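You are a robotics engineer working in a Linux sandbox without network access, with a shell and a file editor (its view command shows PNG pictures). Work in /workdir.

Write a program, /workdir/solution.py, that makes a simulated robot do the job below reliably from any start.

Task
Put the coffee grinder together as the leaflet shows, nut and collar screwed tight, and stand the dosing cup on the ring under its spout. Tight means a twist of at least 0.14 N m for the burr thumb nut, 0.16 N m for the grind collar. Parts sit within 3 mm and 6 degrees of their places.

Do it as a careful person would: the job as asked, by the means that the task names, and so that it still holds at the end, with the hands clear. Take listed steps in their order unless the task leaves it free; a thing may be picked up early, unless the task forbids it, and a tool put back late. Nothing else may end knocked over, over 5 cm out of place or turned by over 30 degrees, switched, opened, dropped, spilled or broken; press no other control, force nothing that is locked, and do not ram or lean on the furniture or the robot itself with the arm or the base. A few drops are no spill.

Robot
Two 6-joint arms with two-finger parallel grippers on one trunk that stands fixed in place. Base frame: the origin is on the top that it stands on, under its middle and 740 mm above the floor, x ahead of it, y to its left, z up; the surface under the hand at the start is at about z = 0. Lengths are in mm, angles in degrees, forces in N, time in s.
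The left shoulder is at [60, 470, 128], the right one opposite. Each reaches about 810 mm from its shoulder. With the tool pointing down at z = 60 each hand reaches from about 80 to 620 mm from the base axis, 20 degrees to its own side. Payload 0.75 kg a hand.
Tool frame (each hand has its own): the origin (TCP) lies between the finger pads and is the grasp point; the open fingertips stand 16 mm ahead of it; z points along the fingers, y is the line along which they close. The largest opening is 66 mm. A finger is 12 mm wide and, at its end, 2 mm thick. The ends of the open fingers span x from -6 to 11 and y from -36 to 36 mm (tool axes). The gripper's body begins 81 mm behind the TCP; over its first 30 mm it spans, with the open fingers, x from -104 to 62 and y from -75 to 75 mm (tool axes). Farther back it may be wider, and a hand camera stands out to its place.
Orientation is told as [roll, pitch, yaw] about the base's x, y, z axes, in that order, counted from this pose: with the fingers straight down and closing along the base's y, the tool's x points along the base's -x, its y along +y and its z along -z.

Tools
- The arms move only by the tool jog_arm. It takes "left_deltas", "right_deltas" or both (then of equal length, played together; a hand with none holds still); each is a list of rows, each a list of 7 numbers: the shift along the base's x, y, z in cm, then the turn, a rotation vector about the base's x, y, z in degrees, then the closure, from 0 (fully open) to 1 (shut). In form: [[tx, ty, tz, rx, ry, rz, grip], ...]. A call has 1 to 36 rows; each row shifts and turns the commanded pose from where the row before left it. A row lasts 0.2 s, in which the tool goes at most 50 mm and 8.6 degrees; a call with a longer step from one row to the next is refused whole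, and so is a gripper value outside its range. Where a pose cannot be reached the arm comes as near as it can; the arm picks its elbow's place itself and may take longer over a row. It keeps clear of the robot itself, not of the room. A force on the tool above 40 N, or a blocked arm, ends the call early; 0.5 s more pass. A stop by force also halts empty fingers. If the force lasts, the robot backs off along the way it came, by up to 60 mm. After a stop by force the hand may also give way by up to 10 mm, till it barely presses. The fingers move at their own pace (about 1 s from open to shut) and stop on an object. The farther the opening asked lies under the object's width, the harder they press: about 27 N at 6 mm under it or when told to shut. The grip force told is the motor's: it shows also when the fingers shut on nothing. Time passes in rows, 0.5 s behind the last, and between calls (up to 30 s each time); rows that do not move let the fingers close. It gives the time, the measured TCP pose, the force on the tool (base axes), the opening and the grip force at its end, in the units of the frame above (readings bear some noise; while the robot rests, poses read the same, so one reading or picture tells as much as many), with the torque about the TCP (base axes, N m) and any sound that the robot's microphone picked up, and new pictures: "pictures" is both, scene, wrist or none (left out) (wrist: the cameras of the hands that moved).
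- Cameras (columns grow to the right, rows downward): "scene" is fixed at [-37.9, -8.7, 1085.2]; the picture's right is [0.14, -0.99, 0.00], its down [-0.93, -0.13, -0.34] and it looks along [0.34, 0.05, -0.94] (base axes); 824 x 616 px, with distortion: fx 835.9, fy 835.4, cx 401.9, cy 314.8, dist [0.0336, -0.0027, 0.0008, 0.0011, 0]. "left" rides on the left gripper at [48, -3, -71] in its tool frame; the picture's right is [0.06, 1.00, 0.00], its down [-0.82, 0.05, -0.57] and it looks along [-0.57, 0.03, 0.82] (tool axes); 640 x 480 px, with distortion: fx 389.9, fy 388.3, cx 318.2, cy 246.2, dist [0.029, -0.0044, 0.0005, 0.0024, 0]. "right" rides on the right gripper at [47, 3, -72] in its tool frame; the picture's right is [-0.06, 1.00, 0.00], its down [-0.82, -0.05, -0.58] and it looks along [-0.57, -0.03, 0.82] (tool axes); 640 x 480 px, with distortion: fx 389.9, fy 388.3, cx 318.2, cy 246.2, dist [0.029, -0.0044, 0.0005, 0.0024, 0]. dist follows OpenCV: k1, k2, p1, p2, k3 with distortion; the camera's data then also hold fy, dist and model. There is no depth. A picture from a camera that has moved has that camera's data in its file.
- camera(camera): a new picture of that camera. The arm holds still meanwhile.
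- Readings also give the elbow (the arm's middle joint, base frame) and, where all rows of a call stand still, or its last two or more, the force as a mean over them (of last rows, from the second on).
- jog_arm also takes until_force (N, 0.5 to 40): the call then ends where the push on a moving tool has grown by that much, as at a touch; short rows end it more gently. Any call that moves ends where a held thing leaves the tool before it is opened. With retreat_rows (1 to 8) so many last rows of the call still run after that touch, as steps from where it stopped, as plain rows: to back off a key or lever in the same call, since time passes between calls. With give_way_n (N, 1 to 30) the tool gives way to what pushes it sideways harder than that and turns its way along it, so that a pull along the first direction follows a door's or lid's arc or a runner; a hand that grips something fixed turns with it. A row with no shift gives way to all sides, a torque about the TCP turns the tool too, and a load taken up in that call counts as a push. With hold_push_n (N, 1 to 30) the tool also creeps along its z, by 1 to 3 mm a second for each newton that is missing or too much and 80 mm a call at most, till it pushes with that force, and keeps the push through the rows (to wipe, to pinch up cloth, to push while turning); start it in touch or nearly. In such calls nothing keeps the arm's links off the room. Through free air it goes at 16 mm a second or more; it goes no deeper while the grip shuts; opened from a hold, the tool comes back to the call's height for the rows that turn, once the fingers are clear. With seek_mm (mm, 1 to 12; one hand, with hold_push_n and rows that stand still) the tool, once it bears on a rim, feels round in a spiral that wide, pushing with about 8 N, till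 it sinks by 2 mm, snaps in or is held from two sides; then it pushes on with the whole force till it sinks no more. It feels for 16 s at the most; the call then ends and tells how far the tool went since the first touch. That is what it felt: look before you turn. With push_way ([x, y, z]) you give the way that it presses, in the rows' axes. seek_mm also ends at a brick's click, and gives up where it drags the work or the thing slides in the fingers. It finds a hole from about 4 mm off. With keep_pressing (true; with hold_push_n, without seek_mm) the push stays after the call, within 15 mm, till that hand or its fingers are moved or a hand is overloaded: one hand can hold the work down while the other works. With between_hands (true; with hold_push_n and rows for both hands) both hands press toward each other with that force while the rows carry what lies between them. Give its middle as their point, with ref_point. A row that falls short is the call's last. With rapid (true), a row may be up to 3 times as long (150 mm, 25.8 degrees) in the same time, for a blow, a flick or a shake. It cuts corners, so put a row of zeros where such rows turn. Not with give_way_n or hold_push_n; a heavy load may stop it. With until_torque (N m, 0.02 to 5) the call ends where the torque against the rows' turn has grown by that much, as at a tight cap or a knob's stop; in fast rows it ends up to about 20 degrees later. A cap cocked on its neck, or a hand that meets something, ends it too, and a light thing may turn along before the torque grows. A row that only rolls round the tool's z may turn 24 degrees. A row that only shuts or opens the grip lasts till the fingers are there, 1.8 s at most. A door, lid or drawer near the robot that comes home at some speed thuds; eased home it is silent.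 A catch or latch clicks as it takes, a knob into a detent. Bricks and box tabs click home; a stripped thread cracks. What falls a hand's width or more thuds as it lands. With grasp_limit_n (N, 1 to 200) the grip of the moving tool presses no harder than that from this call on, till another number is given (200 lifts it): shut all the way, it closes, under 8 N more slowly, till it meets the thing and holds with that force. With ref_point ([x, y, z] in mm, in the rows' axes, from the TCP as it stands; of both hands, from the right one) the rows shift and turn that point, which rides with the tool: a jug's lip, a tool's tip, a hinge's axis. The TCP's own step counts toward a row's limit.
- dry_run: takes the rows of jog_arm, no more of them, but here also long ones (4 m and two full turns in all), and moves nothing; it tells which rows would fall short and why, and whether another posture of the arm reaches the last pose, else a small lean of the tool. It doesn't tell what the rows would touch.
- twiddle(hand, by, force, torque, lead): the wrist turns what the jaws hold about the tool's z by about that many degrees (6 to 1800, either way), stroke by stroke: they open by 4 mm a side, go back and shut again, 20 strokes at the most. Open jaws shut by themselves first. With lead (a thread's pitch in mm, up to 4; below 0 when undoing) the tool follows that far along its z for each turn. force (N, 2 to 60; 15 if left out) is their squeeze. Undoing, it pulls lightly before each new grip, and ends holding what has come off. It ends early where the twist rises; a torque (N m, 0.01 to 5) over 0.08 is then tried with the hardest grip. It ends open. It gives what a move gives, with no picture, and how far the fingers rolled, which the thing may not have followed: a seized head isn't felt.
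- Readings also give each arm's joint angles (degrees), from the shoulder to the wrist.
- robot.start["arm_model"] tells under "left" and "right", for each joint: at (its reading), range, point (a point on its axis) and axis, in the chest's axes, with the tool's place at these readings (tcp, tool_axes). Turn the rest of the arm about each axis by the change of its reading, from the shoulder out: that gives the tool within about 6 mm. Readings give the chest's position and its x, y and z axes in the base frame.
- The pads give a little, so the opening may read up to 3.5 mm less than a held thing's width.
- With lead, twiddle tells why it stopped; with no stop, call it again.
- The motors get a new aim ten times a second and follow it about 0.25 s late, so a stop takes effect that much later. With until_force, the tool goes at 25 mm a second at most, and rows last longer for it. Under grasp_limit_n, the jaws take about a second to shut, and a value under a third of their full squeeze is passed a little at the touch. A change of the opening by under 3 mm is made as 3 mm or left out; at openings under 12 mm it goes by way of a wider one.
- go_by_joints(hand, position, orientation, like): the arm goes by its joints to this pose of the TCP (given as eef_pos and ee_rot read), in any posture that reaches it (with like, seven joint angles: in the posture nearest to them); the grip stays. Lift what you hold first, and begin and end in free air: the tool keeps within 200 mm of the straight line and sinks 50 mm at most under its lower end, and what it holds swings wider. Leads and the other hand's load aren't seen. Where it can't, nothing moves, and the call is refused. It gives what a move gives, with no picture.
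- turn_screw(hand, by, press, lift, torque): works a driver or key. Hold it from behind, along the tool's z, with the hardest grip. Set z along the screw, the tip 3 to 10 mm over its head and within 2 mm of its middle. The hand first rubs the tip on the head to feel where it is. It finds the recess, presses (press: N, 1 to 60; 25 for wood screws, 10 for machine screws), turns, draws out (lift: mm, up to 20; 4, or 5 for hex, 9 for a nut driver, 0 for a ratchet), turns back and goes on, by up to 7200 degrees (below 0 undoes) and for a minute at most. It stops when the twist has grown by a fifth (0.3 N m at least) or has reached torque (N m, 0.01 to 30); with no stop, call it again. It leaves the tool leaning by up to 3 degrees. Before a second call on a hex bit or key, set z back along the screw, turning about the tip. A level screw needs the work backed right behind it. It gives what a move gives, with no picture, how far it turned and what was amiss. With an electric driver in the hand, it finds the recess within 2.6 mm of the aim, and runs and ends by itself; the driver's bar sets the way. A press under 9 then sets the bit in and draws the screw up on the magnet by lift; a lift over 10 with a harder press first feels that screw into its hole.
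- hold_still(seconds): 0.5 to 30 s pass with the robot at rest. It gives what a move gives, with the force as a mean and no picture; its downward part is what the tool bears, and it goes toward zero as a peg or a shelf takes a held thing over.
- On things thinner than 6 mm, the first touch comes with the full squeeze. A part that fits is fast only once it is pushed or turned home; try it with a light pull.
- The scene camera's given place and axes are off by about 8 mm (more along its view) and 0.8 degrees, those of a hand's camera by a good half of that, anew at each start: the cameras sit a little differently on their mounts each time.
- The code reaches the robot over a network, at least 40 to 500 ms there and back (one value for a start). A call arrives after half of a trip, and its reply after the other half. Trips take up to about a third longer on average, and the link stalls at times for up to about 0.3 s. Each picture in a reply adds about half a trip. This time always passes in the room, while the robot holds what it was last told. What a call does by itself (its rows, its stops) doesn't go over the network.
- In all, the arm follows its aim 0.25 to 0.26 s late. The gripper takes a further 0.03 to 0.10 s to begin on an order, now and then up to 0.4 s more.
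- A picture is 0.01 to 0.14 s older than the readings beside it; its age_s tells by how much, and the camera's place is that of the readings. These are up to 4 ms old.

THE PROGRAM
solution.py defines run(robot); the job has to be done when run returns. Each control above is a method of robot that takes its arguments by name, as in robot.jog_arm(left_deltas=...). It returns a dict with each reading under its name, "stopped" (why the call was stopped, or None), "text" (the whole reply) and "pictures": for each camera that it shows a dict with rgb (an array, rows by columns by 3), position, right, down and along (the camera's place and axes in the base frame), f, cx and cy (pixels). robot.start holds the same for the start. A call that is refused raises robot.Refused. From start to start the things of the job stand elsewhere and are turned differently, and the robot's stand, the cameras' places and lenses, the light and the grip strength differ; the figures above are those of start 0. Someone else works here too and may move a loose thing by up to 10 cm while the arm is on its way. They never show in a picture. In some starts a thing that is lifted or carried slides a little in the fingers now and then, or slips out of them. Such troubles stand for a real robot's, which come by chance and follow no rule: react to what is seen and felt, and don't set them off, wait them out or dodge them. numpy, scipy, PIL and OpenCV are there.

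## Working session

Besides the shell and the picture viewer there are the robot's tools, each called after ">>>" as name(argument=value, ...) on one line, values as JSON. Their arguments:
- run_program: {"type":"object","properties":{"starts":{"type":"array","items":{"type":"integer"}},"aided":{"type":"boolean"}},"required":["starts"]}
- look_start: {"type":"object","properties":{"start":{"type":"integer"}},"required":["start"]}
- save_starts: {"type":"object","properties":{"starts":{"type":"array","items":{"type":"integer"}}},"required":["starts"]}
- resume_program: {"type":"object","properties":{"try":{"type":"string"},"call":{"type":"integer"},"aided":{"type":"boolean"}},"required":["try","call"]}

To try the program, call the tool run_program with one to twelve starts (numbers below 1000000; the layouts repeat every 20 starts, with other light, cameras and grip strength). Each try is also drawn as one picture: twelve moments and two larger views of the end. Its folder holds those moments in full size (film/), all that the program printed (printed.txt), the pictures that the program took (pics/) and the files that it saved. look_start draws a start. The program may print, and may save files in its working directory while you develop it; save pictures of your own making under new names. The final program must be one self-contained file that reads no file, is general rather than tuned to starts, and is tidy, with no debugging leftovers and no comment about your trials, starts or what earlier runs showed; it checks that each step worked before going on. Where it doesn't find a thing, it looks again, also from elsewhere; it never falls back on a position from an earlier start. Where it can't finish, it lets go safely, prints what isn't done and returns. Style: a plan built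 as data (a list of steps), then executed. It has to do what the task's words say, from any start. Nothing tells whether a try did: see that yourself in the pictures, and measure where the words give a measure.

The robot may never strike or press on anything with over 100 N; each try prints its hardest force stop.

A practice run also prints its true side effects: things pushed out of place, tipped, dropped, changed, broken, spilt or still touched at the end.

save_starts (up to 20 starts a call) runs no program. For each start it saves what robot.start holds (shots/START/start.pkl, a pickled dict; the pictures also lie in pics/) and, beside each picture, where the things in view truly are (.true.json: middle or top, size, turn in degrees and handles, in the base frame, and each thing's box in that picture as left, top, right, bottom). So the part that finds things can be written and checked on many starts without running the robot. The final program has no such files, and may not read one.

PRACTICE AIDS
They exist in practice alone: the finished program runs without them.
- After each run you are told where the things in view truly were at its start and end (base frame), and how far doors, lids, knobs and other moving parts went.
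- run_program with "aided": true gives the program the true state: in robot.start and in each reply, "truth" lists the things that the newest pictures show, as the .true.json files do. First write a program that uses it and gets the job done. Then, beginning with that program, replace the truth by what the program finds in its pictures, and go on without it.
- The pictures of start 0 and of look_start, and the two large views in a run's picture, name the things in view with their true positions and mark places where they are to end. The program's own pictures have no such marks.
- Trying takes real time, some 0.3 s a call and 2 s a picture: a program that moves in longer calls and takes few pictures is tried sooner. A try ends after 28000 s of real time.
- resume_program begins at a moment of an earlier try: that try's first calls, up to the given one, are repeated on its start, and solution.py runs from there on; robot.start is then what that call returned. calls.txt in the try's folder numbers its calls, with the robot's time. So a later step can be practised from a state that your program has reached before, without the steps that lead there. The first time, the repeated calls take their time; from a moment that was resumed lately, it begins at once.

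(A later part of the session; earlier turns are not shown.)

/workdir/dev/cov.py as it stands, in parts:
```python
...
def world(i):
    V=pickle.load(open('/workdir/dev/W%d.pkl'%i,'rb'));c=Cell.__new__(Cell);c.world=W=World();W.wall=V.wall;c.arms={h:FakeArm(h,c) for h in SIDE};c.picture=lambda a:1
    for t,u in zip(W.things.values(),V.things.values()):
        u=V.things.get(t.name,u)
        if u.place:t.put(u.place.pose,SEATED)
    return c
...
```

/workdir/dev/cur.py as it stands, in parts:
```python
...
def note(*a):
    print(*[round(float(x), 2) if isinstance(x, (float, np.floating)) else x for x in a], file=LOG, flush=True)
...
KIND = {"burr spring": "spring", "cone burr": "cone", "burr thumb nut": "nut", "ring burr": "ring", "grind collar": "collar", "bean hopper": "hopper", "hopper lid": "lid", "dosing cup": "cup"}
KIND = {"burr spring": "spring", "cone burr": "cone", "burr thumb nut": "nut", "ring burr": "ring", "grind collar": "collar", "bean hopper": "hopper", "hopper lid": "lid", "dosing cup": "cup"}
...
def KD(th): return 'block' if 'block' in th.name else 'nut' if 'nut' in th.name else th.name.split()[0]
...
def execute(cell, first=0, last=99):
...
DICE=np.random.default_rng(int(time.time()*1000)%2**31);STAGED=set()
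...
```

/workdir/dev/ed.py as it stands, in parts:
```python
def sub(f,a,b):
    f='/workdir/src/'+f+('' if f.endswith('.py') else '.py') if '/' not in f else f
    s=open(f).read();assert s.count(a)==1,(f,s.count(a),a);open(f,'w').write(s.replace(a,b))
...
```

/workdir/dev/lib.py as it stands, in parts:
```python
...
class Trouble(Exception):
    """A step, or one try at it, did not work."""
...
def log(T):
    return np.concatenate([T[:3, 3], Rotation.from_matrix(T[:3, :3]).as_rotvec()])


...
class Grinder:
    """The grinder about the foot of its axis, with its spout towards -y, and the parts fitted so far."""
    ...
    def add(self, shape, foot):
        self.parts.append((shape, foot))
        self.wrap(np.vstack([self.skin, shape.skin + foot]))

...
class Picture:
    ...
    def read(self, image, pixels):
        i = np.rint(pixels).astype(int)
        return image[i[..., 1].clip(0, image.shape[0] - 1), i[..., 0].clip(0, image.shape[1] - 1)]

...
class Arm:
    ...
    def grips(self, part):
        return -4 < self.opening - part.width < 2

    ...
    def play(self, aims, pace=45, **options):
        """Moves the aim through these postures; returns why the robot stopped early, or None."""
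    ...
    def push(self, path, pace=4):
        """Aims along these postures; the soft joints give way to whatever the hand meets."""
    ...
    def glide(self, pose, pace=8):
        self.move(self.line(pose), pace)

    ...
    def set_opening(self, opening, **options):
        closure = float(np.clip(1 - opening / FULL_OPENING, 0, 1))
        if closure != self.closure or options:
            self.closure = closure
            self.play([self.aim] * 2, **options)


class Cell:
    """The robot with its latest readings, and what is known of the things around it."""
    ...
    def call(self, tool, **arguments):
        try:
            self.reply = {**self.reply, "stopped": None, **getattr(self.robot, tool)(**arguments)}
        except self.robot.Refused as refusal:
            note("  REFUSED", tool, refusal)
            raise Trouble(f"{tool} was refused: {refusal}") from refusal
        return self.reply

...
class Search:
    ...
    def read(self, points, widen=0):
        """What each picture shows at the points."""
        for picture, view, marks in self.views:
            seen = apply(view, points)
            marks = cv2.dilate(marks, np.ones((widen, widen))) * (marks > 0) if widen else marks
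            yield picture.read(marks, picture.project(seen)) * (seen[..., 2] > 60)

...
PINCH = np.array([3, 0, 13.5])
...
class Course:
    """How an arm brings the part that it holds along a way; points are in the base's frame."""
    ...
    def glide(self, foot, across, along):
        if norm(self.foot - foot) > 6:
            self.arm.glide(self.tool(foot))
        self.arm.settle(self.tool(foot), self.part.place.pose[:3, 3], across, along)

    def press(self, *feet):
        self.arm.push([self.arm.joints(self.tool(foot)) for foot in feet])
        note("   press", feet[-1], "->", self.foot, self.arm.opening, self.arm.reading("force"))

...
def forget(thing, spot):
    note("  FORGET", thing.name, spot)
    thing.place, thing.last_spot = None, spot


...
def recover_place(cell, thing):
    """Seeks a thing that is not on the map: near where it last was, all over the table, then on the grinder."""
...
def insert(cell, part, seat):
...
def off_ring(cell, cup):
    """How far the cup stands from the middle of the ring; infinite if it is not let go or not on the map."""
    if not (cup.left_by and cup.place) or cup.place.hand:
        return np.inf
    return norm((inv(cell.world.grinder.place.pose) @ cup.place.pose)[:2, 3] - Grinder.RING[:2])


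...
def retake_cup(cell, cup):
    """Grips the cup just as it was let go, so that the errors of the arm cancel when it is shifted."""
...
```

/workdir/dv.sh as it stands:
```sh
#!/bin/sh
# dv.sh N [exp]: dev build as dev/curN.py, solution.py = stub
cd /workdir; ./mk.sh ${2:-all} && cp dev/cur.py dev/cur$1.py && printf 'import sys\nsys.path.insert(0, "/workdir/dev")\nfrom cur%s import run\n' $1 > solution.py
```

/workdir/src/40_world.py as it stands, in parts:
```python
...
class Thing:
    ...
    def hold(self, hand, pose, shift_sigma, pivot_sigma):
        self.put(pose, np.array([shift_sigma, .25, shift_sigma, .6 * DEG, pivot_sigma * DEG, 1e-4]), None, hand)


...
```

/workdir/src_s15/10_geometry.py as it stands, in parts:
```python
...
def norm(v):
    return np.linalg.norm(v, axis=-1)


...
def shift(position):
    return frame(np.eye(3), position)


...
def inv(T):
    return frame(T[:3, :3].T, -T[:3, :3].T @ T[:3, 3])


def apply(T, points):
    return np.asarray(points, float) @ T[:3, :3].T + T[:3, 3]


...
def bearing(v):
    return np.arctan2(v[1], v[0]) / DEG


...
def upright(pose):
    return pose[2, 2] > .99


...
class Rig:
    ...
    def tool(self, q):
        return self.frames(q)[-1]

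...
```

```bash
cd /workdir; cat runs/076_start476/pics/313_left.json; echo; python3 - <<'EOF'
import re
for s,a,b in ((476,250,276),(495,272,304)):
    L=[l.split() for l in open(f'/workdir/runs/076_start{s}/calls.txt')]
    print(s,' '.join('%s:%s%.1f'%(L[i][0],'G' if 'go_by' in L[i][3] else '',float(L[i][1])-float(L[i-1][1])) for i in range(a,b)))
EOF
sed -n 157,224p src/50_motion.py;  sed -n 248,308p src/50_motion.py; sed -n 322,361p src/50_motion.py
```

```text
{"position": [284.9, 159.3, 254.5], "right": [0.4387, -0.8986, 0.0081], "down": [-0.5764, -0.2745, 0.7696], "along": [-0.6894, -0.3422, -0.6385], "f": 389.9, "cx": 318.2, "cy": 246.2, "fy": 388.3, "dist": [0.029, -0.0044, 0.0005, 0.0024, 0], "model": "radial", "age_s": 0.037}
476 251:1.6 252:1.6 253:1.0 254:2.4 255:1.0 256:3.3 257:1.0 258:5.1 259:1.0 260:4.7 261:2.0 262:1.4 263:1.0 264:2.2 265:1.5 266:4.4 267:4.9 268:2.4 269:1.0 270:1.7 271:2.4 272:G1.8 273:4.6 274:2.1 275:1.0 276:4.6
495 273:1.7 274:1.1 275:2.7 276:1.1 277:1.6 278:1.6 279:1.1 280:3.0 281:1.0 282:2.5 283:2.7 284:1.1 285:5.1 286:1.1 287:4.7 288:1.9 289:1.1 290:2.1 291:1.3 292:1.7 293:4.4 294:5.1 295:2.1 296:1.0 297:2.4 298:2.1 299:G1.1 300:2.9 301:3.0 302:1.1 303:4.6 304:1.1
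    def rows(self, aims, pace):
        """Rows of jog_arm through these aims, and the aim after each."""
        rows, after, last = [], [], self.aim
        for aim in aims:
            count = 1
            while True:
                steps = np.linspace(last, aim, count + 1)
                poses = chain(steps)[-1]
                shifts = np.diff(poses[:, :3, 3], axis=0)
                turns = Rotation.from_matrix(poses[1:, :3, :3] @ poses[:-1, :3, :3].swapaxes(1, 2)).as_rotvec() / DEG
                excess = max(norm(shifts).max() / pace, norm(turns).max() / 8.4)
                if excess <= 1:
                    break
                count = max(count + 1, int(count * excess))
            rows += np.c_[shifts / 10, turns, np.full(count, self.closure)].tolist()
            after += list(steps[1:])
            last = aim
        return rows, after

    def play(self, aims, pace=45, **options):
        """Moves the aim through these postures; returns why the robot stopped early, or None."""
        rows, after = self.rows(aims, pace)
        for first in range(0, len(rows), 36):
            reply = self.cell.call("jog_arm", **{self.hand + "_deltas": rows[first:first + 36]}, **options)
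            self.aim = after[first:first + 36][-1]
            if reply["stopped"] or "out of reach" in reply["text"]:
                note("  STOP", self.hand, reply["stopped"], [l for l in reply["text"].split("\n") if not l.startswith(("left_", "right_", "chest", "t:"))])
                self.aim, self.anchored = self.q, False
                return reply["stopped"] or "out of reach"
        return None

    def command(self, aim):
        """Goes to an aim by the joints, so that the rows count from a known pose."""
        pose = chain(aim)[-1]
        orientation = Rotation.from_matrix(pose[:3, :3] * (-1, 1, -1)).as_euler("xyz", degrees=True)
        with suppress(Trouble):
            self.cell.call("go_by_joints", hand=self.hand, position=(pose[:3, 3] + self.rig.shoulder).tolist(),
                           orientation=orientation.tolist(), like=np.insert(aim * self.signs / DEG, 2, 0).tolist())
            self.aim, self.anchored = aim, True

    def anchor(self):
        if not self.anchored:
            self.command(self.aim)

    def lag_at(self, q):
        """Each joint's sag and its slack to either side; the shoulder's grow with the arm's weight on it."""
        lag = self.lag.copy()
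        lag[1] += (6.7 * np.sin(q[1] + .2) + 4 * np.sin(q[1] + q[2])) * np.array([-.15, .07]) * DEG
        return lag

    def lead(self, q, heading):
        """The aim at which the joints come to rest at q when they move this way."""
        sag, slack = self.lag_at(q).T
        return q + sag + slack * np.sign(heading)

    def learn(self, before, travelled):
        q = self.q
        for joint, (moved, miss) in enumerate(zip(q - before, self.aim - self.lead(q, q - before))):
            doubt = self.lag_doubt[joint]
            doubt[0, 0] += (.005 * travelled) ** 2 + (.07 * DEG) ** 2
            if abs(moved) > .5 * DEG:
                way = np.array([1, np.sign(moved)])
                gain = doubt @ way / (way @ doubt @ way + (.2 * DEG) ** 2)
                self.lag[joint] += gain * miss
                doubt -= np.outer(gain, way @ doubt)
        off, slack = self.aim - self.lead(q, 0), self.lag_at(q)[:, 1] + .1 * DEG
        self.lag[:, 0] += off - np.clip(off, -slack, slack)

    def glide(self, pose, pace=8):
        self.move(self.line(pose), pace)

    def settle(self, pose, point, across=.5, along=1.2, tries=12):
        """Corrects the pose until a point of the tool frame is where it should be, or something is in the way."""
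        self.anchor()
        goal, lag, in_vain = apply(pose, point), self.lag.copy(), 0
        for attempt in range(tries):
            tool = self.tool
            miss = apply(tool, point) - goal
            level = abs(miss[2]) < along * (1 + attempt / 8)
            aligned = norm(log(inv(tool) @ pose)[3:]) < (1 + attempt / 4) * DEG
            if level and aligned and norm(miss[:2]) < across * (1 + attempt / 12):
                break
            if in_vain > 6.5:
                note("   BLOCKED", miss)
                self.lag = lag
                self.push([self.q])
                break
            wanted = frame((tool if aligned else pose)[:3, :3], 0)
            self.move([self.joints(shift(goal + level * miss[2] * Z - apply(wanted, point)) @ wanted)], pace=10)
            moved = norm(apply(self.tool, point) - apply(tool, point))
            in_vain = in_vain + norm(miss) if moved < .35 * norm(miss) else 0
        note("   settle", attempt, apply(self.tool, point) - goal)
        if norm(apply(self.tool, point) - goal) > 2 + 2 * along:
            self.snags.append(self.q)
            raise Trouble(f"the {self.hand} hand does not get to the spot")

    def room(self):
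        return Room(self.cell.world, self.hand, self.cell.joints, self.opening)

    def withdraw(self):
        """Backs the hand out of a tight spot, the way along which it gains the most room."""
        for _ in range(3):
            room, tool = self.room(), self.tool
            best, goal = room.clearance(self.q)[0], None
            if best >= 20:
                return
            sideways = [turn(Z, yaw)[:3, 0] for yaw in range(0, 360, 45)]
            for way in [Z, -tool[:3, 2], *(unit(Z + side) for side in sideways), *sideways]:
                path = self.rig.joints(np.array([shift(way * step) @ tool for step in (2, 5, 9, 14, 21, 30)]))
                if comfort(path).min() > -5:
                    gaps = room.clearance(path)
                    if (merit := gaps.min() + .1 * (gaps[-1] - gaps.min()) + way[2]) > best:
                        best, goal = merit, shift(30 * way) @ tool
            if goal is None:
                return
            self.glide(goal)

    def travel(self, goal):
        self.withdraw()
        self.anchor()
        self.move(self.room().route(self.q, goal))

    def approach(self, pose):
        """Brings the hand to just behind a pose, the last stretch along its fingers."""
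        near = pose @ shift(-BACK * Z)
        farther = [q for back in (28, 14) if comfort(q := self.rig.joints(near @ shift(-back * Z))) >= 0]
        self.travel(farther[0] if farther else self.joints(near))
        self.glide(near)


class Cell:
    """The robot with its latest readings, and what is known of the things around it."""

    def __init__(self, robot):
        self.robot, self.reply, self.world = robot, robot.start, World()
        self.arms = {hand: Arm(hand, self) for hand in SIDE}

    def call(self, tool, **arguments):
        try:
            self.reply = {**self.reply, "stopped": None, **getattr(self.robot, tool)(**arguments)}
        except self.robot.Refused as refusal:
            note("  REFUSED", tool, refusal)
            raise Trouble(f"{tool} was refused: {refusal}") from refusal
        return self.reply

    @property
    def joints(self):
        return {hand: arm.q for hand, arm in self.arms.items()}

    def snapshot(self, arm):
        arm.play([arm.aim], pictures="wrist")
        return Picture(self.reply["pictures"][arm.hand], arm.hand, self.joints)

    def picture(self, arm):
        """A new picture from an arm's camera, with the robot's own parts left out."""
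        picture = self.snapshot(arm)
        view = inv(self.world.camera(picture))
        for each in self.arms.values():
            for hull in Fingers(each.opening).hulls():
                picture.hide(picture.free, apply(view @ each.tool, hull), 4)
            for centre in limb_balls(each.rig.frames(each.q))[0][:9 if each is arm else None]:
                picture.hide(picture.free, apply(view, centre + 32 * CUBE), 4)
        picture.hide(picture.free, apply(view @ arm.other.tool, GRIPPER_BODY), 4)
        return picture

    def look(self, arm, *things):
        """Takes a picture and corrects the map by it; tells for each thing whether it shows."""
        picture = self.picture(arm)
        return [self.world.follow(picture, thing) for thing in things]
```

```bash
cd /workdir; cp src_s15/40_world.py src/40_world.py; python3 - <<'EOF'
import sys;sys.path.insert(0,'/workdir/dev')
from ed import sub
sub('70_skills','''        if arm.grips(part):
            raise Trouble(f"the {part.name} has not caught its thread")
''','''        raise Trouble(f"the {part.name} has not caught its thread")
''')
import glob,re,numpy as np
rows=[]
for f in sorted(glob.glob('/workdir/runs/0[4-7]*/log.txt')):
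    L=open(f).read().split('\n')
    for i,l in enumerate(L):
        if l.startswith('   turned'):
            z0=float(re.findall(r'[-\d.]+',l)[2]);blk=L[i+1:i+7]
            p=next((b for b in blk if b.startswith('   press')),None);q=next((b for b in blk if b.startswith('   pulled')),None);t=next((b for b in blk if 'SLID' in b or 'track' in b),'')
            if p and q:
                n=[float(x) for x in re.findall(r'-?\d+\.?\d*',p)];zq=float(re.findall(r'[-\d.]+',q)[2])
                rows.append((z0>160,n[5]-z0,zq-z0,n[-1],f[14:26],t.strip()[:60]))
for nut in (True,False):
    R=[r for r in rows if r[0]==nut];a=np.array([r[1:4] for r in R]);print(nut,len(R),'hand rise pct',np.percentile(a[:,0],[10,50,75,90,97]).round(1),'force',np.percentile(a[:,2],[3,10,50,90]))
    for r in R:
        if r[1]>2.5:print('  ',np.round(r[1:4],1),*r[4:])
EOF
```

```text
True 37 hand rise pct [0.1 0.2 0.4 3.4 5. ] force [-23.1  -21.68 -15.7  -12.36]
   [  5.    1.5 -18.1] 050_start207 SLID thumb nut [ 0.1   0.05 -4.7  -1.4 ] 0.45 0.09
   [  5.2   1.2 -21.8] 051_start235 SLID thumb nut [-2.5  -0.45 -1.9  -9.4 ] 0.19 -0.08
   [  4.5   2.2 -23.1] 051_start236 SLID thumb nut [ 0.5  -0.15 -4.   -0.2 ] 0.46 -0.06
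   [  2.8   1.3 -16.3] 072_start447 SLID thumb nut [ 0.1 -0.2 -2.9  2. ] 0.39 -0.01
   [  4.2   1.2 -25.5] 072_start448 SLID thumb nut [ 0.4  -0.15 -4.2  -1.8 ] 0.4 -0.07
False 37 hand rise pct [0.2 0.5 0.8 0.9 1.1] force [-24.448 -20.32  -16.3   -11.46 ]
   [10.6 11.  -7.9] 072_start449 SLID collar [-0.1  0.   0.1  1.8] 0.74 0.55
```

```bash
cd /workdir; cat > /tmp/e2.py <<'EOF'
import sys;sys.path.insert(0,'/workdir/dev')
from ed import sub,cut
sub('70_skills','course.press(course.foot + 10 * Z)','course.press(course.foot + 7 * Z)')
sub('70_skills','''    """Sets a part on its thread, gives it a first turn and pulls to see that it has caught."""''','''    """Sets a part on its thread, gives it a first turn and pulls lightly to see that it has caught."""''')
sub('70_skills','''            forget(part, apply(arm.tool, PINCH))
''','''            forget(part, apply(arm.tool, PINCH))
            part.left_by = arm, arm.q
''')
sub('70_skills','''    """How far the cup stands from the middle of the ring; infinite if it is not let go or not on the map."""
    if not (cup.left_by and cup.place) or cup.place.hand:
''','''    """How far the cup stands from the middle of the ring; infinite unless a hand has left it standing."""
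    if not (cup.left_by and cup.place) or cup.place.hand or not upright(cup.place.pose):
''')
sub('70_skills','''    """Grips the cup just as it was let go, so that the errors of the arm cancel when it is shifted."""
    arm, q = cup.left_by
    pose = shift(-Z) @ arm.rig.tool(q)
''','''    """Grips the cup as it left the hand; if it stands just there, the errors of the arm cancel when it is shifted."""
    grinder, (arm, q) = cell.world.grinder, cup.left_by
    pose = shift(-Z) @ arm.rig.tool(q)
    strayed = apply(cup.place.pose, cup.pinch * Z) - apply(pose, PINCH)
    pose = shift(strayed * (norm(strayed) > 6)) @ pose
''')
sub('70_skills','''    cup.hold(arm.hand, inv(arm.tool) @ cup.place.pose, .6, 1)
''','''    spin = bearing(cup.place.pose[:3, 0]) - bearing(grinder.place.pose[:3, 0])
    cup.hold(arm.hand, inv(arm.tool) @ cup.place.pose, .6, 1)
''')
sub('70_skills','return Course(arm, cup, cell.world.grinder, None, 0)','return Course(arm, cup, grinder, None, spin)')
sub('70_skills','''    course = retake_cup(cell, cup) if off_ring(cell, cup) < 15 else bring_cup(cell, cup)
''','''    recover_place(cell, cup)
    course = retake_cup(cell, cup) if off_ring(cell, cup) < 45 else bring_cup(cell, cup)
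''')
EOF
python3 /tmp/e2.py; cat > exp/slipin.py <<'EOF'
# test harness: parts leave the hand at their seats
STAGED=set();DICE=np.random.default_rng(int(time.time()*1000)%2**31)
WHICH={n for n in ('spring 2','cone burr','ring burr','hopper','lid','collar') if DICE.uniform()<.5}|{'thumb nut','cup'}
def slip(cell,arm,part,back):
    STAGED.add(part.name);arm.push([arm.q]);arm.set_opening(part.width+7);arm.play([arm.aim]*5);arm.glide(arm.tool@shift(-back*Z));arm.set_opening(0)
    cell.call('camera',camera='scene');note('STAGED',part.name,[(t['centre'],t['tilt']) for t in cell.reply.get('truth') or [] if KIND.get(t['name'])==KD(part)])
    raise Trouble('staged slip')
_enter,_let_go,_bring=enter,let_go,bring_cup
def enter(cell,course,seat):
    _enter(cell,course,seat)
    if course.part.name in WHICH-STAGED-{'collar'}:slip(cell,course.arm,course.part,32)
def let_go(arm,part,pressing=True):
    if part.name in (WHICH&{'thumb nut','collar'})-STAGED and apply(arm.tool,PINCH)[2]>150:slip(arm.cell,arm,part,32)
    _let_go(arm,part,pressing)
def bring_cup(cell,cup):
    course=_bring(cell,cup)
    if 'cup' not in STAGED:
        f=DICE.uniform();course.glide(f*course.way[2]+(1-f)*course.way[3],1,1.5);note('cup at',course.foot-Grinder.RING);slip(cell,course.arm,cup,50)
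    return course
def go(rec):
    execute(Cell(rec))
EOF
./dv.sh 69 slipin; grep -n "def bearing" -A3 src/10_geometry.py; grep -n "def upright" -A3 src/*.py
```

```text
83:def bearing(v):
84-    return np.arctan2(v[1], v[0]) / DEG
85-
86-
src/10_geometry.py:91:def upright(pose):
src/10_geometry.py-92-    return pose[2, 2] > .99
src/10_geometry.py-93-
src/10_geometry.py-94-
```

>>> run_program(starts=[476,495,507,508,480,493,489,497], aided=true)

```text
start 476: the program ran to its end; ended at 2379 s after 895 calls; force stops 0; side effects: none; picture: runs/077_start476/film.png
truly, at the start (base frame, mm): coffee grinder middle [219.0, 111.0, 85.0], turned -18.0 degrees; burr spring middle [400.0, -85.0, 13.0], turned 1.0 degrees; burr spring middle [385.0, 198.0, 13.0], turned -22.0 degrees; burr spring middle [493.0, 114.0, 13.0], turned -2.0 degrees; cone burr middle [243.0, -110.0, 17.0], turned -8.0 degrees; ring burr middle [394.0, 362.0, 15.0], turned 177.0 degrees; hopper lid middle [633.0, -78.0, 14.0], turned 100.0 degrees; dosing cup middle [419.0, -151.0, 29.0], turned 102.0 degrees; burr thumb nut middle [453.0, 14.0, 8.0], turned 44.0 degrees; grind collar middle [395.0, -283.0, 26.0], turned 30.0 degrees; spring block middle [420.0, 225.0, 8.0], turned -90.0 degrees
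truly, at the end (base frame, mm): coffee grinder middle [219.0, 111.0, 85.0], turned -18.0 degrees; burr spring middle [204.0, 132.0, 146.0], turned -64.0 degrees; cone burr middle [228.0, 137.0, 144.0], turned -30.0 degrees; ring burr middle [394.0, 362.0, 15.0], turned 177.0 degrees; bean hopper middle [120.0, -278.0, 34.0], turned -48.0 degrees; hopper lid middle [633.0, -78.0, 14.0], turned 100.0 degrees; dosing cup middle [419.0, -151.0, 29.0], turned 102.0 degrees; burr thumb nut middle [453.0, 14.0, 8.0], turned 44.0 degrees; grind collar middle [395.0, -283.0, 26.0], turned 30.0 degrees; spring block middle [420.0, 225.0, 8.0], turned -90.0 degrees; grinder leaflet middle [584.0, 385.0, 133.0], turned -97.0 degrees
Not done slide the cone burr onto the shaft neither hand can take the cone burr

start 495: the program ran to its end; ended at 2895 s after 1196 calls; force stops 0; side effects: none; picture: runs/077_start495/film.png
truly, at the start (base frame, mm): coffee grinder middle [241.0, -151.0, 85.0], turned -75.0 degrees; burr spring middle [314.0, 224.0, 13.0], turned -35.0 degrees; burr spring middle [342.0, 125.0, 13.0], turned 92.0 degrees; burr spring middle [357.0, 284.0, 13.0], turned -156.0 degrees; cone burr middle [170.0, 169.0, 17.0], turned 113.0 degrees; ring burr middle [458.0, 37.0, 15.0], turned -68.0 degrees; bean hopper middle [462.0, -235.0, 34.0], turned 96.0 degrees; hopper lid middle [230.0, -304.0, 14.0], turned -173.0 degrees; dosing cup middle [427.0, -135.0, 29.0], turned -180.0 degrees; burr thumb nut middle [351.0, 1.0, 8.0], turned 79.0 degrees; grind collar middle [335.0, -365.0, 26.0], turned -19.0 degrees; spring block middle [420.0, 175.0, 8.0], turned -90.0 degrees; grinder leaflet middle [579.0, 310.0, 133.0],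 turned -91.0 degrees
truly, at the end (base frame, mm): coffee grinder middle [236.0, -151.0, 85.0], turned -74.0 degrees; burr spring middle [247.0, -127.0, 146.0], turned 33.0 degrees; burr spring middle [258.0, -166.0, 146.0], turned 91.0 degrees; burr spring middle [286.0, -137.0, 146.0], turned -112.0 degrees; cone burr middle [263.0, -143.0, 144.0], turned 106.0 degrees; ring burr middle [458.0, 37.0, 15.0], turned -68.0 degrees; bean hopper middle [462.0, -235.0, 34.0], turned 96.0 degrees; hopper lid middle [493.0, -82.0, 14.0], turned -179.0 degrees; dosing cup middle [236.0, 79.0, 29.0], turned 110.0 degrees; burr thumb nut middle [351.0, 1.0, 8.0], turned 79.0 degrees; grind collar middle [335.0, -365.0, 26.0], turned -19.0 degrees; grinder leaflet middle [579.0, 310.0, 133.0], turned -91.0 degrees; spring block middle [420.0, 175.0, 8.0], turned -90.0 degrees
Not done slide the cone burr onto the shaft the cone burr is nowhere to be seen

start 507: the program ran to its end; ended at 4218 s after 1701 calls; force stops 0; side effects: none; picture: runs/077_start507/film.png
truly, at the start (base frame, mm): coffee grinder middle [236.0, 122.0, 85.0], turned -83.0 degrees; burr spring middle [351.0, 1.0, 13.0], turned 18.0 degrees; burr spring middle [263.0, 412.0, 13.0], turned -123.0 degrees; burr spring middle [74.0, 186.0, 13.0], turned 146.0 degrees; cone burr middle [403.0, 187.0, 17.0], turned -165.0 degrees; ring burr middle [255.0, 509.0, 15.0], turned 93.0 degrees; bean hopper middle [296.0, -283.0, 34.0], turned -1.0 degrees; hopper lid middle [390.0, -142.0, 14.0], turned 74.0 degrees; dosing cup middle [459.0, 21.0, 29.0], turned 126.0 degrees; burr thumb nut middle [232.0, 295.0, 8.0], turned 71.0 degrees; grind collar middle [274.0,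 -130.0, 26.0], turned -81.0 degrees; spring block middle [320.0, 325.0, 8.0], turned -90.0 degrees; grinder leaflet middle [555.0, 370.0, 133.0], turned -91.0 degrees
truly, at the end (base frame, mm): coffee grinder middle [235.0, 124.0, 85.0], turned -84.0 degrees; ring burr middle [263.0, 127.0, 154.0], turned 25.0 degrees; bean hopper middle [296.0, -283.0, 34.0], turned -1.0 degrees; hopper lid middle [390.0, -142.0, 14.0], turned 74.0 degrees; dosing cup middle [502.0, -24.0, 29.0], turned 124.0 degrees; grind collar middle [263.0, 127.0, 167.0], turned -163.0 degrees; spring block middle [320.0, 325.0, 8.0], turned -90.0 degrees; grinder leaflet middle [555.0, 370.0, 133.0], turned -91.0 degrees
Not done screw the collar tight over the ring burr the grinder is nowhere to be seen

start 508: the program ran to its end; ended at 2706 s after 1642 calls; force stops 0; side effects: none; picture: runs/077_start508/film.png
truly, at the start (base frame, mm): coffee grinder middle [281.0, 126.0, 85.0], turned -99.0 degrees; burr spring middle [131.0, 157.0, 13.0], turned -73.0 degrees; burr spring middle [420.0, 255.0, 13.0], turned 22.0 degrees; burr spring middle [245.0, 251.0, 13.0], turned 69.0 degrees; cone burr middle [455.0, 39.0, 17.0], turned 111.0 degrees; ring burr middle [219.0, 335.0, 15.0], turned 49.0 degrees; bean hopper middle [473.0, -166.0, 34.0], turned -17.0 degrees; hopper lid middle [192.0, -186.0, 14.0], turned -132.0 degrees; dosing cup middle [336.0, -13.0, 29.0], turned 95.0 degrees; burr thumb nut middle [310.0, -83.0, 8.0], turned 39.0 degrees; grind collar middle [335.0, -178.0, 26.0], turned 108.0 degrees; spring block middle [370.0, 325.0, 8.0], turned -90.0 degrees; grinder leaflet middle [592.0, 385.0, 133.0], turned -88.0 degrees
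truly, at the end (base frame, mm): coffee grinder middle [280.0, 127.0, 85.0], turned -99.0 degrees; bean hopper middle [308.0, 123.0, 211.0], turned -38.0 degrees; hopper lid middle [308.0, 123.0, 252.0], turned -104.0 degrees; dosing cup middle [216.0, 139.0, 39.0], turned 61.0 degrees; grind collar middle [308.0, 123.0, 163.0], turned 133.0 degrees; spring block middle [370.0, 325.0, 8.0], turned -90.0 degrees; grinder leaflet middle [592.0, 385.0, 133.0], turned -88.0 degrees
done

start 480: the program ran to its end; ended at 3362 s after 1828 calls; force stops 0; side effects: none; picture: runs/077_start480/film.png
truly, at the start (base frame, mm): coffee grinder middle [281.0, -39.0, 85.0], turned -88.0 degrees; burr spring middle [383.0, 88.0, 13.0], turned 110.0 degrees; burr spring middle [274.0, 100.0, 13.0], turned 157.0 degrees; burr spring middle [310.0, 175.0, 13.0], turned 147.0 degrees; cone burr middle [140.0, 113.0, 17.0], turned 33.0 degrees; ring burr middle [229.0, 424.0, 15.0], turned -87.0 degrees; bean hopper middle [499.0, -72.0, 34.0], turned 159.0 degrees; hopper lid middle [399.0, -363.0, 14.0], turned 127.0 degrees; dosing cup middle [483.0, -216.0, 29.0], turned 134.0 degrees; burr thumb nut middle [245.0, 135.0, 8.0], turned -128.0 degrees; grind collar middle [274.0, -246.0, 26.0], turned -84.0 degrees; spring block middle [370.0, 225.0, 8.0], turned -90.0 degrees; grinder leaflet middle [567.0, 273.0, 133.0], turned -100.0 degrees
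truly, at the end (base frame, mm): coffee grinder middle [280.0, -40.0, 85.0], turned -87.0 degrees; bean hopper middle [308.0, -39.0, 211.0], turned 178.0 degrees; hopper lid middle [308.0, -40.0, 252.0], turned 170.0 degrees; dosing cup middle [216.0, -45.0, 39.0], turned 111.0 degrees; grind collar middle [308.0, -39.0, 163.0], turned -58.0 degrees; spring block middle [370.0, 225.0, 8.0], turned -90.0 degrees; grinder leaflet middle [567.0, 273.0, 133.0], turned -100.0 degrees
done

start 493: the program ran to its end; ended at 3676 s after 1879 calls; force stops 0; side effects: none; picture: runs/077_start493/film.png
truly, at the start (base frame, mm): coffee grinder middle [502.0, -21.0, 85.0], turned 72.0 degrees; burr spring middle [326.0, 189.0, 13.0], turned -24.0 degrees; burr spring middle [236.0, 234.0, 13.0], turned -171.0 degrees; burr spring middle [254.0, 299.0, 13.0], turned -171.0 degrees; cone burr middle [434.0, 367.0, 17.0], turned 132.0 degrees; ring burr middle [266.0, 133.0, 15.0], turned 13.0 degrees; bean hopper middle [453.0, -193.0, 34.0], turned -118.0 degrees; hopper lid middle [423.0, -311.0, 14.0], turned -2.0 degrees; dosing cup middle [279.0, -88.0, 29.0], turned 111.0 degrees; burr thumb nut middle [352.0, 4.0, 8.0], turned 164.0 degrees; grind collar middle [197.0, -239.0, 26.0], turned -62.0 degrees; spring block middle [420.0, 225.0, 8.0], turned -90.0 degrees; grinder leaflet middle [650.0, 307.0, 133.0], turned -94.0 degrees
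truly, at the end (base frame, mm): coffee grinder middle [501.0, -22.0, 85.0], turned 72.0 degrees; bean hopper middle [474.0, -13.0, 211.0], turned -62.0 degrees; hopper lid middle [475.0, -13.0, 252.0], turned -54.0 degrees; dosing cup middle [564.0, -41.0, 39.0], turned 76.0 degrees; grind collar middle [474.0, -13.0, 163.0], turned -111.0 degrees; spring block middle [420.0, 225.0, 8.0], turned -90.0 degrees
done

start 489: the program ran to its end; ended at 4534 s after 2229 calls; force stops 0; side effects: none; picture: runs/077_start489/film.png
truly, at the start (base frame, mm): coffee grinder middle [235.0, -11.0, 85.0], turned 95.0 degrees; burr spring middle [112.0, 265.0, 13.0], turned 3.0 degrees; burr spring middle [265.0, 233.0, 13.0], turned 158.0 degrees; burr spring middle [188.0, 134.0, 13.0], turned 52.0 degrees; cone burr middle [331.0, 399.0, 17.0], turned 170.0 degrees; ring burr middle [237.0, 317.0, 15.0], turned 59.0 degrees; bean hopper middle [233.0, -412.0, 34.0], turned 39.0 degrees; hopper lid middle [171.0, -186.0, 14.0], turned 61.0 degrees; dosing cup middle [-2.0, -136.0, 29.0], turned -59.0 degrees; burr thumb nut middle [243.0, 142.0, 8.0], turned 48.0 degrees; grind collar middle [318.0, -164.0, 26.0], turned -167.0 degrees; spring block middle [320.0, 225.0, 8.0], turned -90.0 degrees; grinder leaflet middle [517.0, 329.0, 133.0], turned -94.0 degrees
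truly, at the end (base frame, mm): coffee grinder middle [238.0, -16.0, 85.0], turned 93.0 degrees; bean hopper middle [210.0, -17.0, 211.0], turned 93.0 degrees; hopper lid middle [210.0, -18.0, 252.0], turned 64.0 degrees; dosing cup middle [303.0, -13.0, 39.0], turned -17.0 degrees; grind collar middle [210.0, -17.0, 163.0], turned -138.0 degrees; grinder leaflet middle [517.0, 329.0, 133.0], turned -94.0 degrees; spring block middle [320.0, 225.0, 8.0], turned -90.0 degrees
done

start 497: the program ran to its end; ended at 3022 s after 1378 calls; force stops 0; side effects: none; picture: runs/077_start497/film.png
truly, at the start (base frame, mm): coffee grinder middle [433.0, -40.0, 85.0], turned 12.0 degrees; burr spring middle [357.0, 222.0, 13.0], turned 0.0 degrees; burr spring middle [466.0, 166.0, 13.0], turned -117.0 degrees; burr spring middle [264.0, 103.0, 13.0], turned 127.0 degrees; cone burr middle [388.0, 332.0, 17.0], turned 73.0 degrees; ring burr middle [252.0, 418.0, 15.0], turned 48.0 degrees; bean hopper middle [366.0, -218.0, 34.0], turned -133.0 degrees; hopper lid middle [253.0, -57.0, 14.0], turned 5.0 degrees; dosing cup middle [603.0, -169.0, 29.0], turned -115.0 degrees; burr thumb nut middle [311.0, 198.0, 8.0], turned 145.0 degrees; grind collar middle [373.0, -345.0, 26.0], turned -94.0 degrees; spring block middle [420.0, 225.0, 8.0], turned -90.0 degrees
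truly, at the end (base frame, mm): coffee grinder middle [433.0, -42.0, 85.0], turned 11.0 degrees; burr spring middle [410.0, -30.0, 146.0], turned -79.0 degrees; burr spring middle [450.0, -22.0, 146.0], turned -138.0 degrees; burr spring middle [423.0, 9.0, 146.0], turned 134.0 degrees; cone burr middle [428.0, -15.0, 144.0], turned 102.0 degrees; ring burr middle [252.0, 418.0, 15.0], turned 48.0 degrees; bean hopper middle [366.0, -218.0, 34.0], turned -133.0 degrees; hopper lid middle [253.0, -57.0, 14.0], turned 5.0 degrees; dosing cup middle [603.0, -169.0, 29.0], turned -115.0 degrees; burr thumb nut middle [311.0, 198.0, 8.0], turned 145.0 degrees; grind collar middle [373.0, -345.0, 26.0], turned -94.0 degrees; spring block middle [420.0, 225.0, 8.0], turned -90.0 degrees; grinder leaflet middle [620.0, 361.0, 133.0], turned -82.0 degrees
Not done slide the cone burr onto the shaft the cone burr is nowhere to be seen
```

```bash
cd /workdir; cp dev/final_g.py solution.py; for d in runs/077_*; do echo "## $d"; grep -h "STAGED\|TROUBLE\|FORGET\|FOUND\|STOP\|pulled\|retaken\|MAKE\|cup at" $d/log.txt | cut -c1-170 | head -22; done
```

```text
## runs/077_start476
STAGED cone burr [([228.0, 137.0, 144.0], 0)]
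TROUBLE staged slip 
  FORGET cone burr [223.17 146.14 224.82]
  FOUND cone burr [254.98  88.08   9.89] [-0.49 -0.86 -0.12] T: inG true [  0.5  -0.5 144. ] est [ 46.  -34.    9.4] tilt 0 yaw -30.0
  FORGET cone burr [254.98  88.08   9.89]
TROUBLE neither hand can take the cone burr 
  FOUND cone burr [277.47 131.31  11.37] [ 0.4   0.91 -0.13] T: inG true [  0.5  -0.5 144. ] est [53.  14.4 10.9] tilt 0 yaw -30.0
  FORGET cone burr [277.47 131.31  11.37]
TROUBLE neither hand can take the cone burr 
  FOUND cone burr [286.04 109.49  11.24] [ 0.5   0.86 -0.13] T: inG true [  0.5  -0.5 144. ] est [67.6 -3.7 10.7] tilt 0 yaw -30.0
  FORGET cone burr [286.04 109.49  11.24]
TROUBLE neither hand can take the cone burr 
  FOUND cone burr [276.13 125.43  13.07] [-0.29 -0.95 -0.13] T: inG true [  0.5  -0.5 144. ] est [53.   8.2 12.6] tilt 0 yaw -30.0
  FORGET cone burr [276.13 125.43  13.07]
TROUBLE neither hand can take the cone burr 
  FOUND cone burr [281.71  92.73  11.24] [-0.26 -0.96 -0.13] T: inG true [  0.5  -0.5 144. ] est [ 67.6 -20.9  10.7] tilt 0 yaw -30.0
  FORGET cone burr [281.71  92.73  11.24]
TROUBLE neither hand can take the cone burr 
  FOUND cone burr [279.15 127.89  11.57] [ 0.41  0.91 -0.12] T: inG true [  0.5  -0.5 144. ] est [53.7 11.8 11.1] tilt 0 yaw -30.0
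  FORGET cone burr [279.15 127.89  11.57]
TROUBLE neither hand can take the cone burr 
  FOUND cone burr [267.81 112.61  14.46] [ 0.94 -0.3  -0.13] T: inG true [  0.5  -0.5 144. ] est [46.6 -6.2 14. ] tilt 0 yaw -30.0
## runs/077_start480
TROUBLE things have been moved near the spring 1 
TROUBLE things have been moved near the spring 1 
  FORGET thumb nut [240.02 135.25   7.47]
  FOUND thumb nut [326.35 141.07   7.59] [0. 0. 1.] T: inG true [-178.1   28.3    8. ] est [-177.6   28.8    7.6] tilt 0 yaw -130.0
TROUBLE things have been moved near the spring 2 
  FORGET spring 3 [554.16 658.49  12.92]
TROUBLE the spring 3 is not where it was 
  FOUND spring 3 [379.23  89.26  12.85] [0. 0. 1.] T: inG true [-123.4   78.4   13. ] est [-123.4   79.1   12.7] tilt 0 yaw 110.0
   pulled [  0.14   0.07 168.1 ] T: inG true [ -0.   0. 176.] est [  0.2   0.1 175.6] tilt 0 yaw 107.0
STAGED thumb nut [([309.0, -38.0, 176.0], 0)]
TROUBLE staged slip 
  FORGET thumb nut [315.42 -27.84 202.7 ]
STAGED ring burr [([309.0, -38.0, 154.0], 0)]
TROUBLE staged slip 
  FORGET ring burr [300.33 -28.38 204.23]
   pulled [  0.86  -1.98 141.45] T: inG true [  0.5   0.  167. ] est [  0.6  -1.8 167.2] tilt 0 yaw -158.0
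TROUBLE the right hand does not get to the spot 
STAGED hopper [([308.0, -39.0, 211.0], 0)]
TROUBLE staged slip 
  FORGET hopper [298.25 -47.53 270.61]
cup at [  0.57 -21.08   4.53]
STAGED cup [([194.0, -46.0, 39.0], 0)]
## runs/077_start489
STAGED spring 2 [([183.0, -15.0, 146.0], 0), ([221.0, -33.0, 146.0], 0), ([188.0, 134.0, 13.0], 0)]
TROUBLE staged slip 
  FORGET spring 2 [219.04 -27.35 195.44]
   pulled [  0.17   0.98 167.76] T: inG true [  0.4   0.1 176. ] est [  0.1   1.  175.3] tilt 0 yaw -55.0
STAGED thumb nut [([207.0, -13.0, 176.0], 0)]
TROUBLE staged slip 
  FORGET thumb nut [219.3  -13.72 207.42]
TROUBLE things have been moved near the ring burr 
TROUBLE things have been moved near the ring burr 
STAGED ring burr [([208.0, -15.0, 154.0], 0)]
TROUBLE staged slip 
  FORGET ring burr [205.78  -9.15 204.9 ]
   pulled [ -0.28   0.46 140.69] T: inG true [  0.4   0.1 167. ] est [ -0.1   0.4 166.5] tilt 0 yaw 121.0
STAGED hopper [([210.0, -17.0, 211.0], 0)]
TROUBLE staged slip 
  FORGET hopper [210.45 -22.41 268.63]
cup at [-12.76 -12.07   4.55]
STAGED cup [([315.0, -23.0, 39.0], 0)]
TROUBLE staged slip 
  FORGET cup [342.2  -38.54 107.28]
TROUBLE the cup is nowhere to be seen 
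TROUBLE the cup is nowhere to be seen 
## runs/077_start493
STAGED cone burr [([475.0, -12.0, 144.0], 0)]
TROUBLE staged slip 
  FORGET cone burr [455.31  -7.13 223.14]
   pulled [  0.01   0.01 167.98] T: inG true [  0.2   0.5 176. ] est [  0.1  -0.1 175.5] tilt 0 yaw 170.0
STAGED thumb nut [([475.0, -12.0, 176.0], 0)]
TROUBLE staged slip 
  FORGET thumb nut [453.51 -11.48 197.29]
STAGED ring burr [([475.0, -12.0, 154.0], 0)]
TROUBLE staged slip 
  FORGET ring burr [459.58 -29.81 195.85]
   pulled [  0.01   0.85 140.5 ] T: inG true [  0.5  -0.5 167. ] est [ -0.   -0.1 166.3] tilt 0 yaw 143.0
STAGED hopper [([474.0, -13.0, 211.0], 0)]
TROUBLE staged slip 
  FORGET hopper [455.25 -33.55 269.96]
STAGED lid [([475.0, -13.0, 252.0], 0)]
TROUBLE staged slip 
  FORGET lid [458.02 -30.87 282.77]
cup at [-9.1  -8.75  5.75]
STAGED cup [([569.0, -52.0, 39.0], 0)]
TROUBLE staged slip 
  FORGET cup [571.72 -99.25  82.54]
  FOUND cup [567.3 -46.7  29.4] [-0.  0.  1.] T: inG true [  -7.5 -101.9   39. ] est [   0.5 -101.9   29.5] tilt 0 yaw 78.0
## runs/077_start495
STAGED spring 2 [([251.0, -127.0, 146.0], 0), ([342.0, 125.0, 13.0], 0), ([291.0, -138.0, 146.0], 0)]
TROUBLE staged slip 
  FORGET spring 2 [ 247.47 -113.78  191.74]
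STAGED cone burr [([268.0, -144.0, 144.0], 0)]
TROUBLE staged slip 
  FORGET cone burr [ 261.69 -161.76  220.37]
  FOUND cone burr [326.68 -94.42  11.22] [-0.28  0.95 -0.12] T: inG true [  0.2  -0.1 144. ] est [-37.4  69.3  10.7] tilt 0 yaw 106.0
MAKE ROOM cone burr True 13.33
  FORGET cone burr [322.28 -89.46  10.2 ]
TROUBLE the cone burr is nowhere to be seen 
  FOUND cone burr [ 346.1  -105.59   11.24] [ 0.5  -0.86 -0.13] T: inG true [ -0.3  -0.1 144. ] est [-22.3  85.2  10.6] tilt 0 yaw 105.0
MAKE ROOM cup False -6
MAKE ROOM thumb nut False 0.0
  FORGET cone burr [ 346.1  -105.59   11.24]
  FOUND cone burr [ 349.62 -118.84   11.24] [ 0.5  -0.86 -0.13] T: inG true [ -0.3  -0.1 144. ] est [-8.7 85.  10.6] tilt 0 yaw 105.0
TROUBLE things have been moved near the thumb nut 
  FORGET cone burr [ 349.62 -118.84   11.24]
TROUBLE neither hand can take the cone burr 
  FOUND cone burr [ 337.8  -184.33   12.91] [ 0.94  0.32 -0.13] T: inG true [ -0.3  -0.1 144. ] est [51.6 56.4 12.2] tilt 0 yaw 105.0
  FORGET cone burr [ 337.8  -184.33   12.91]
TROUBLE neither hand can take the cone burr 
  FOUND cone burr [ 246.04 -206.7    11.28] [-0.98 -0.16 -0.12] T: inG true [ -0.3  -0.1 144. ] est [ 50. -38.  11.] tilt 0 yaw 105.0
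## runs/077_start497
STAGED cone burr [([428.0, -13.0, 144.0], 0)]
TROUBLE staged slip 
  FORGET cone burr [418.58  -2.01 224.64]
  FOUND cone burr [458.74  56.13  11.22] [-0.13  0.98 -0.13] T: inG true [  0.7  -0.6 144. ] est [51.  63.6 10.8] tilt 0 yaw 102.0
MAKE ROOM cone burr True 6.67
TROUBLE the left hand does not get to the spot 
MAKE ROOM cone burr True 13.33
  FORGET cone burr [456.66  56.4   10.15]
  FOUND cone burr [477.97  56.01  11.24] [ 0.    0.99 -0.13] T: inG true [ -0.    0.6 144. ] est [69.4 59.6 10.8] tilt 0 yaw 102.0
TROUBLE the cone burr is not where it was 
MAKE ROOM cone burr True 6.67
  FORGET cone burr [460.38  54.25  10.76]
TROUBLE the cone burr is nowhere to be seen 
TROUBLE the cone burr is nowhere to be seen 
  FOUND cone burr [479.83  59.53  11.24] [ 0.    0.99 -0.13] T: inG true [ -0.3  -0.3 144. ] est [70.4 62.7 10.8] tilt 0 yaw 102.0
MAKE ROOM cone burr True 6.67
  FORGET cone burr [461.55  54.69  11.31]
TROUBLE the cone burr is nowhere to be seen 
  FOUND cone burr [462.32  50.85  10.77] [-0.37  0.92 -0.13] T: inG true [  0.2  -0.5 144. ] est [50.1 58.3 10.3] tilt 0 yaw 102.0
MAKE ROOM cone burr True 13.33
  FORGET cone burr [461.44  50.53  10.48]
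TROUBLE the cone burr is nowhere to be seen 
## runs/077_start507
  FORGET cup [463.12  18.    28.8 ]
  FOUND cup [505.13 -27.05  29.07] [ 0.02 -0.01  1.  ] T: inG true [177.3 218.2  29. ] est [179.4 216.9  27.7] tilt 0 yaw 124.0
TROUBLE things have been moved near the spring 1 
   pulled [ -1.59  -1.13 167.99] T: inG true [ -0.1   0.2 176. ] est [ -1.5  -1.1 175.5] tilt 0 yaw -38.0
STAGED thumb nut [([263.0, 127.0, 176.0], 0)]
TROUBLE staged slip 
  FORGET thumb nut [273.82 129.49 209.34]
   pulled [  0.09   0.7  141.07] T: inG true [ -0.1   0.2 167. ] est [  0.2   0.6 166.9] tilt 0 yaw -162.0
STAGED collar [([263.0, 127.0, 167.0], 0)]
TROUBLE staged slip 
  FORGET collar [279.53 132.42 214.4 ]
  FORGET grinder [246.18 122.72  70.26]
TROUBLE the grinder is not where it was 
TROUBLE the grinder is nowhere to be seen 
TROUBLE the grinder is nowhere to be seen 
TROUBLE the grinder is nowhere to be seen 
TROUBLE the grinder is nowhere to be seen 
TROUBLE the grinder is nowhere to be seen 
TROUBLE the grinder is nowhere to be seen 
TROUBLE the grinder is nowhere to be seen 
## runs/077_start508
   pulled [ -1.76  -0.1  169.28] T: inG true [  0.2  -0.5 176. ] est [ -1.6  -0.1 176.8] tilt 0 yaw -5.0
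STAGED thumb nut [([308.0, 123.0, 176.0], 0)]
TROUBLE staged slip 
  FORGET thumb nut [313.12 127.78 208.69]
STAGED ring burr [([308.0, 123.0, 154.0], 0)]
TROUBLE staged slip 
  FORGET ring burr [301.57 125.56 200.53]
   pulled [ -1.01  -0.25 140.55] T: inG true [  0.6   0.4 167. ] est [ -1.   -0.3 166.3] tilt 0 yaw 29.0
STAGED hopper [([308.0, 123.0, 211.0], 0)]
TROUBLE staged slip 
  FORGET hopper [296.95  96.99 263.09]
STAGED lid [([308.0, 123.0, 252.0], 0)]
TROUBLE staged slip 
  FORGET lid [293.28 134.74 287.25]
cup at [ 11.84 -11.91   5.66]
STAGED cup [([203.0, 127.0, 39.0], 0)]
TROUBLE staged slip 
  FORGET cup [173.71 116.87 108.77]
  FOUND cup [199.44 124.49  31.12] [0.01 0.   1.  ] T: inG true [  12.  -104.1   39. ] est [  12.9 -102.8   30.8] tilt 0 yaw 61.0
  retaken 53.0 T: inG true [  12.9 -102.9   39. ] est [  12.9 -102.8   30.8] tilt 0 yaw 61.0
```

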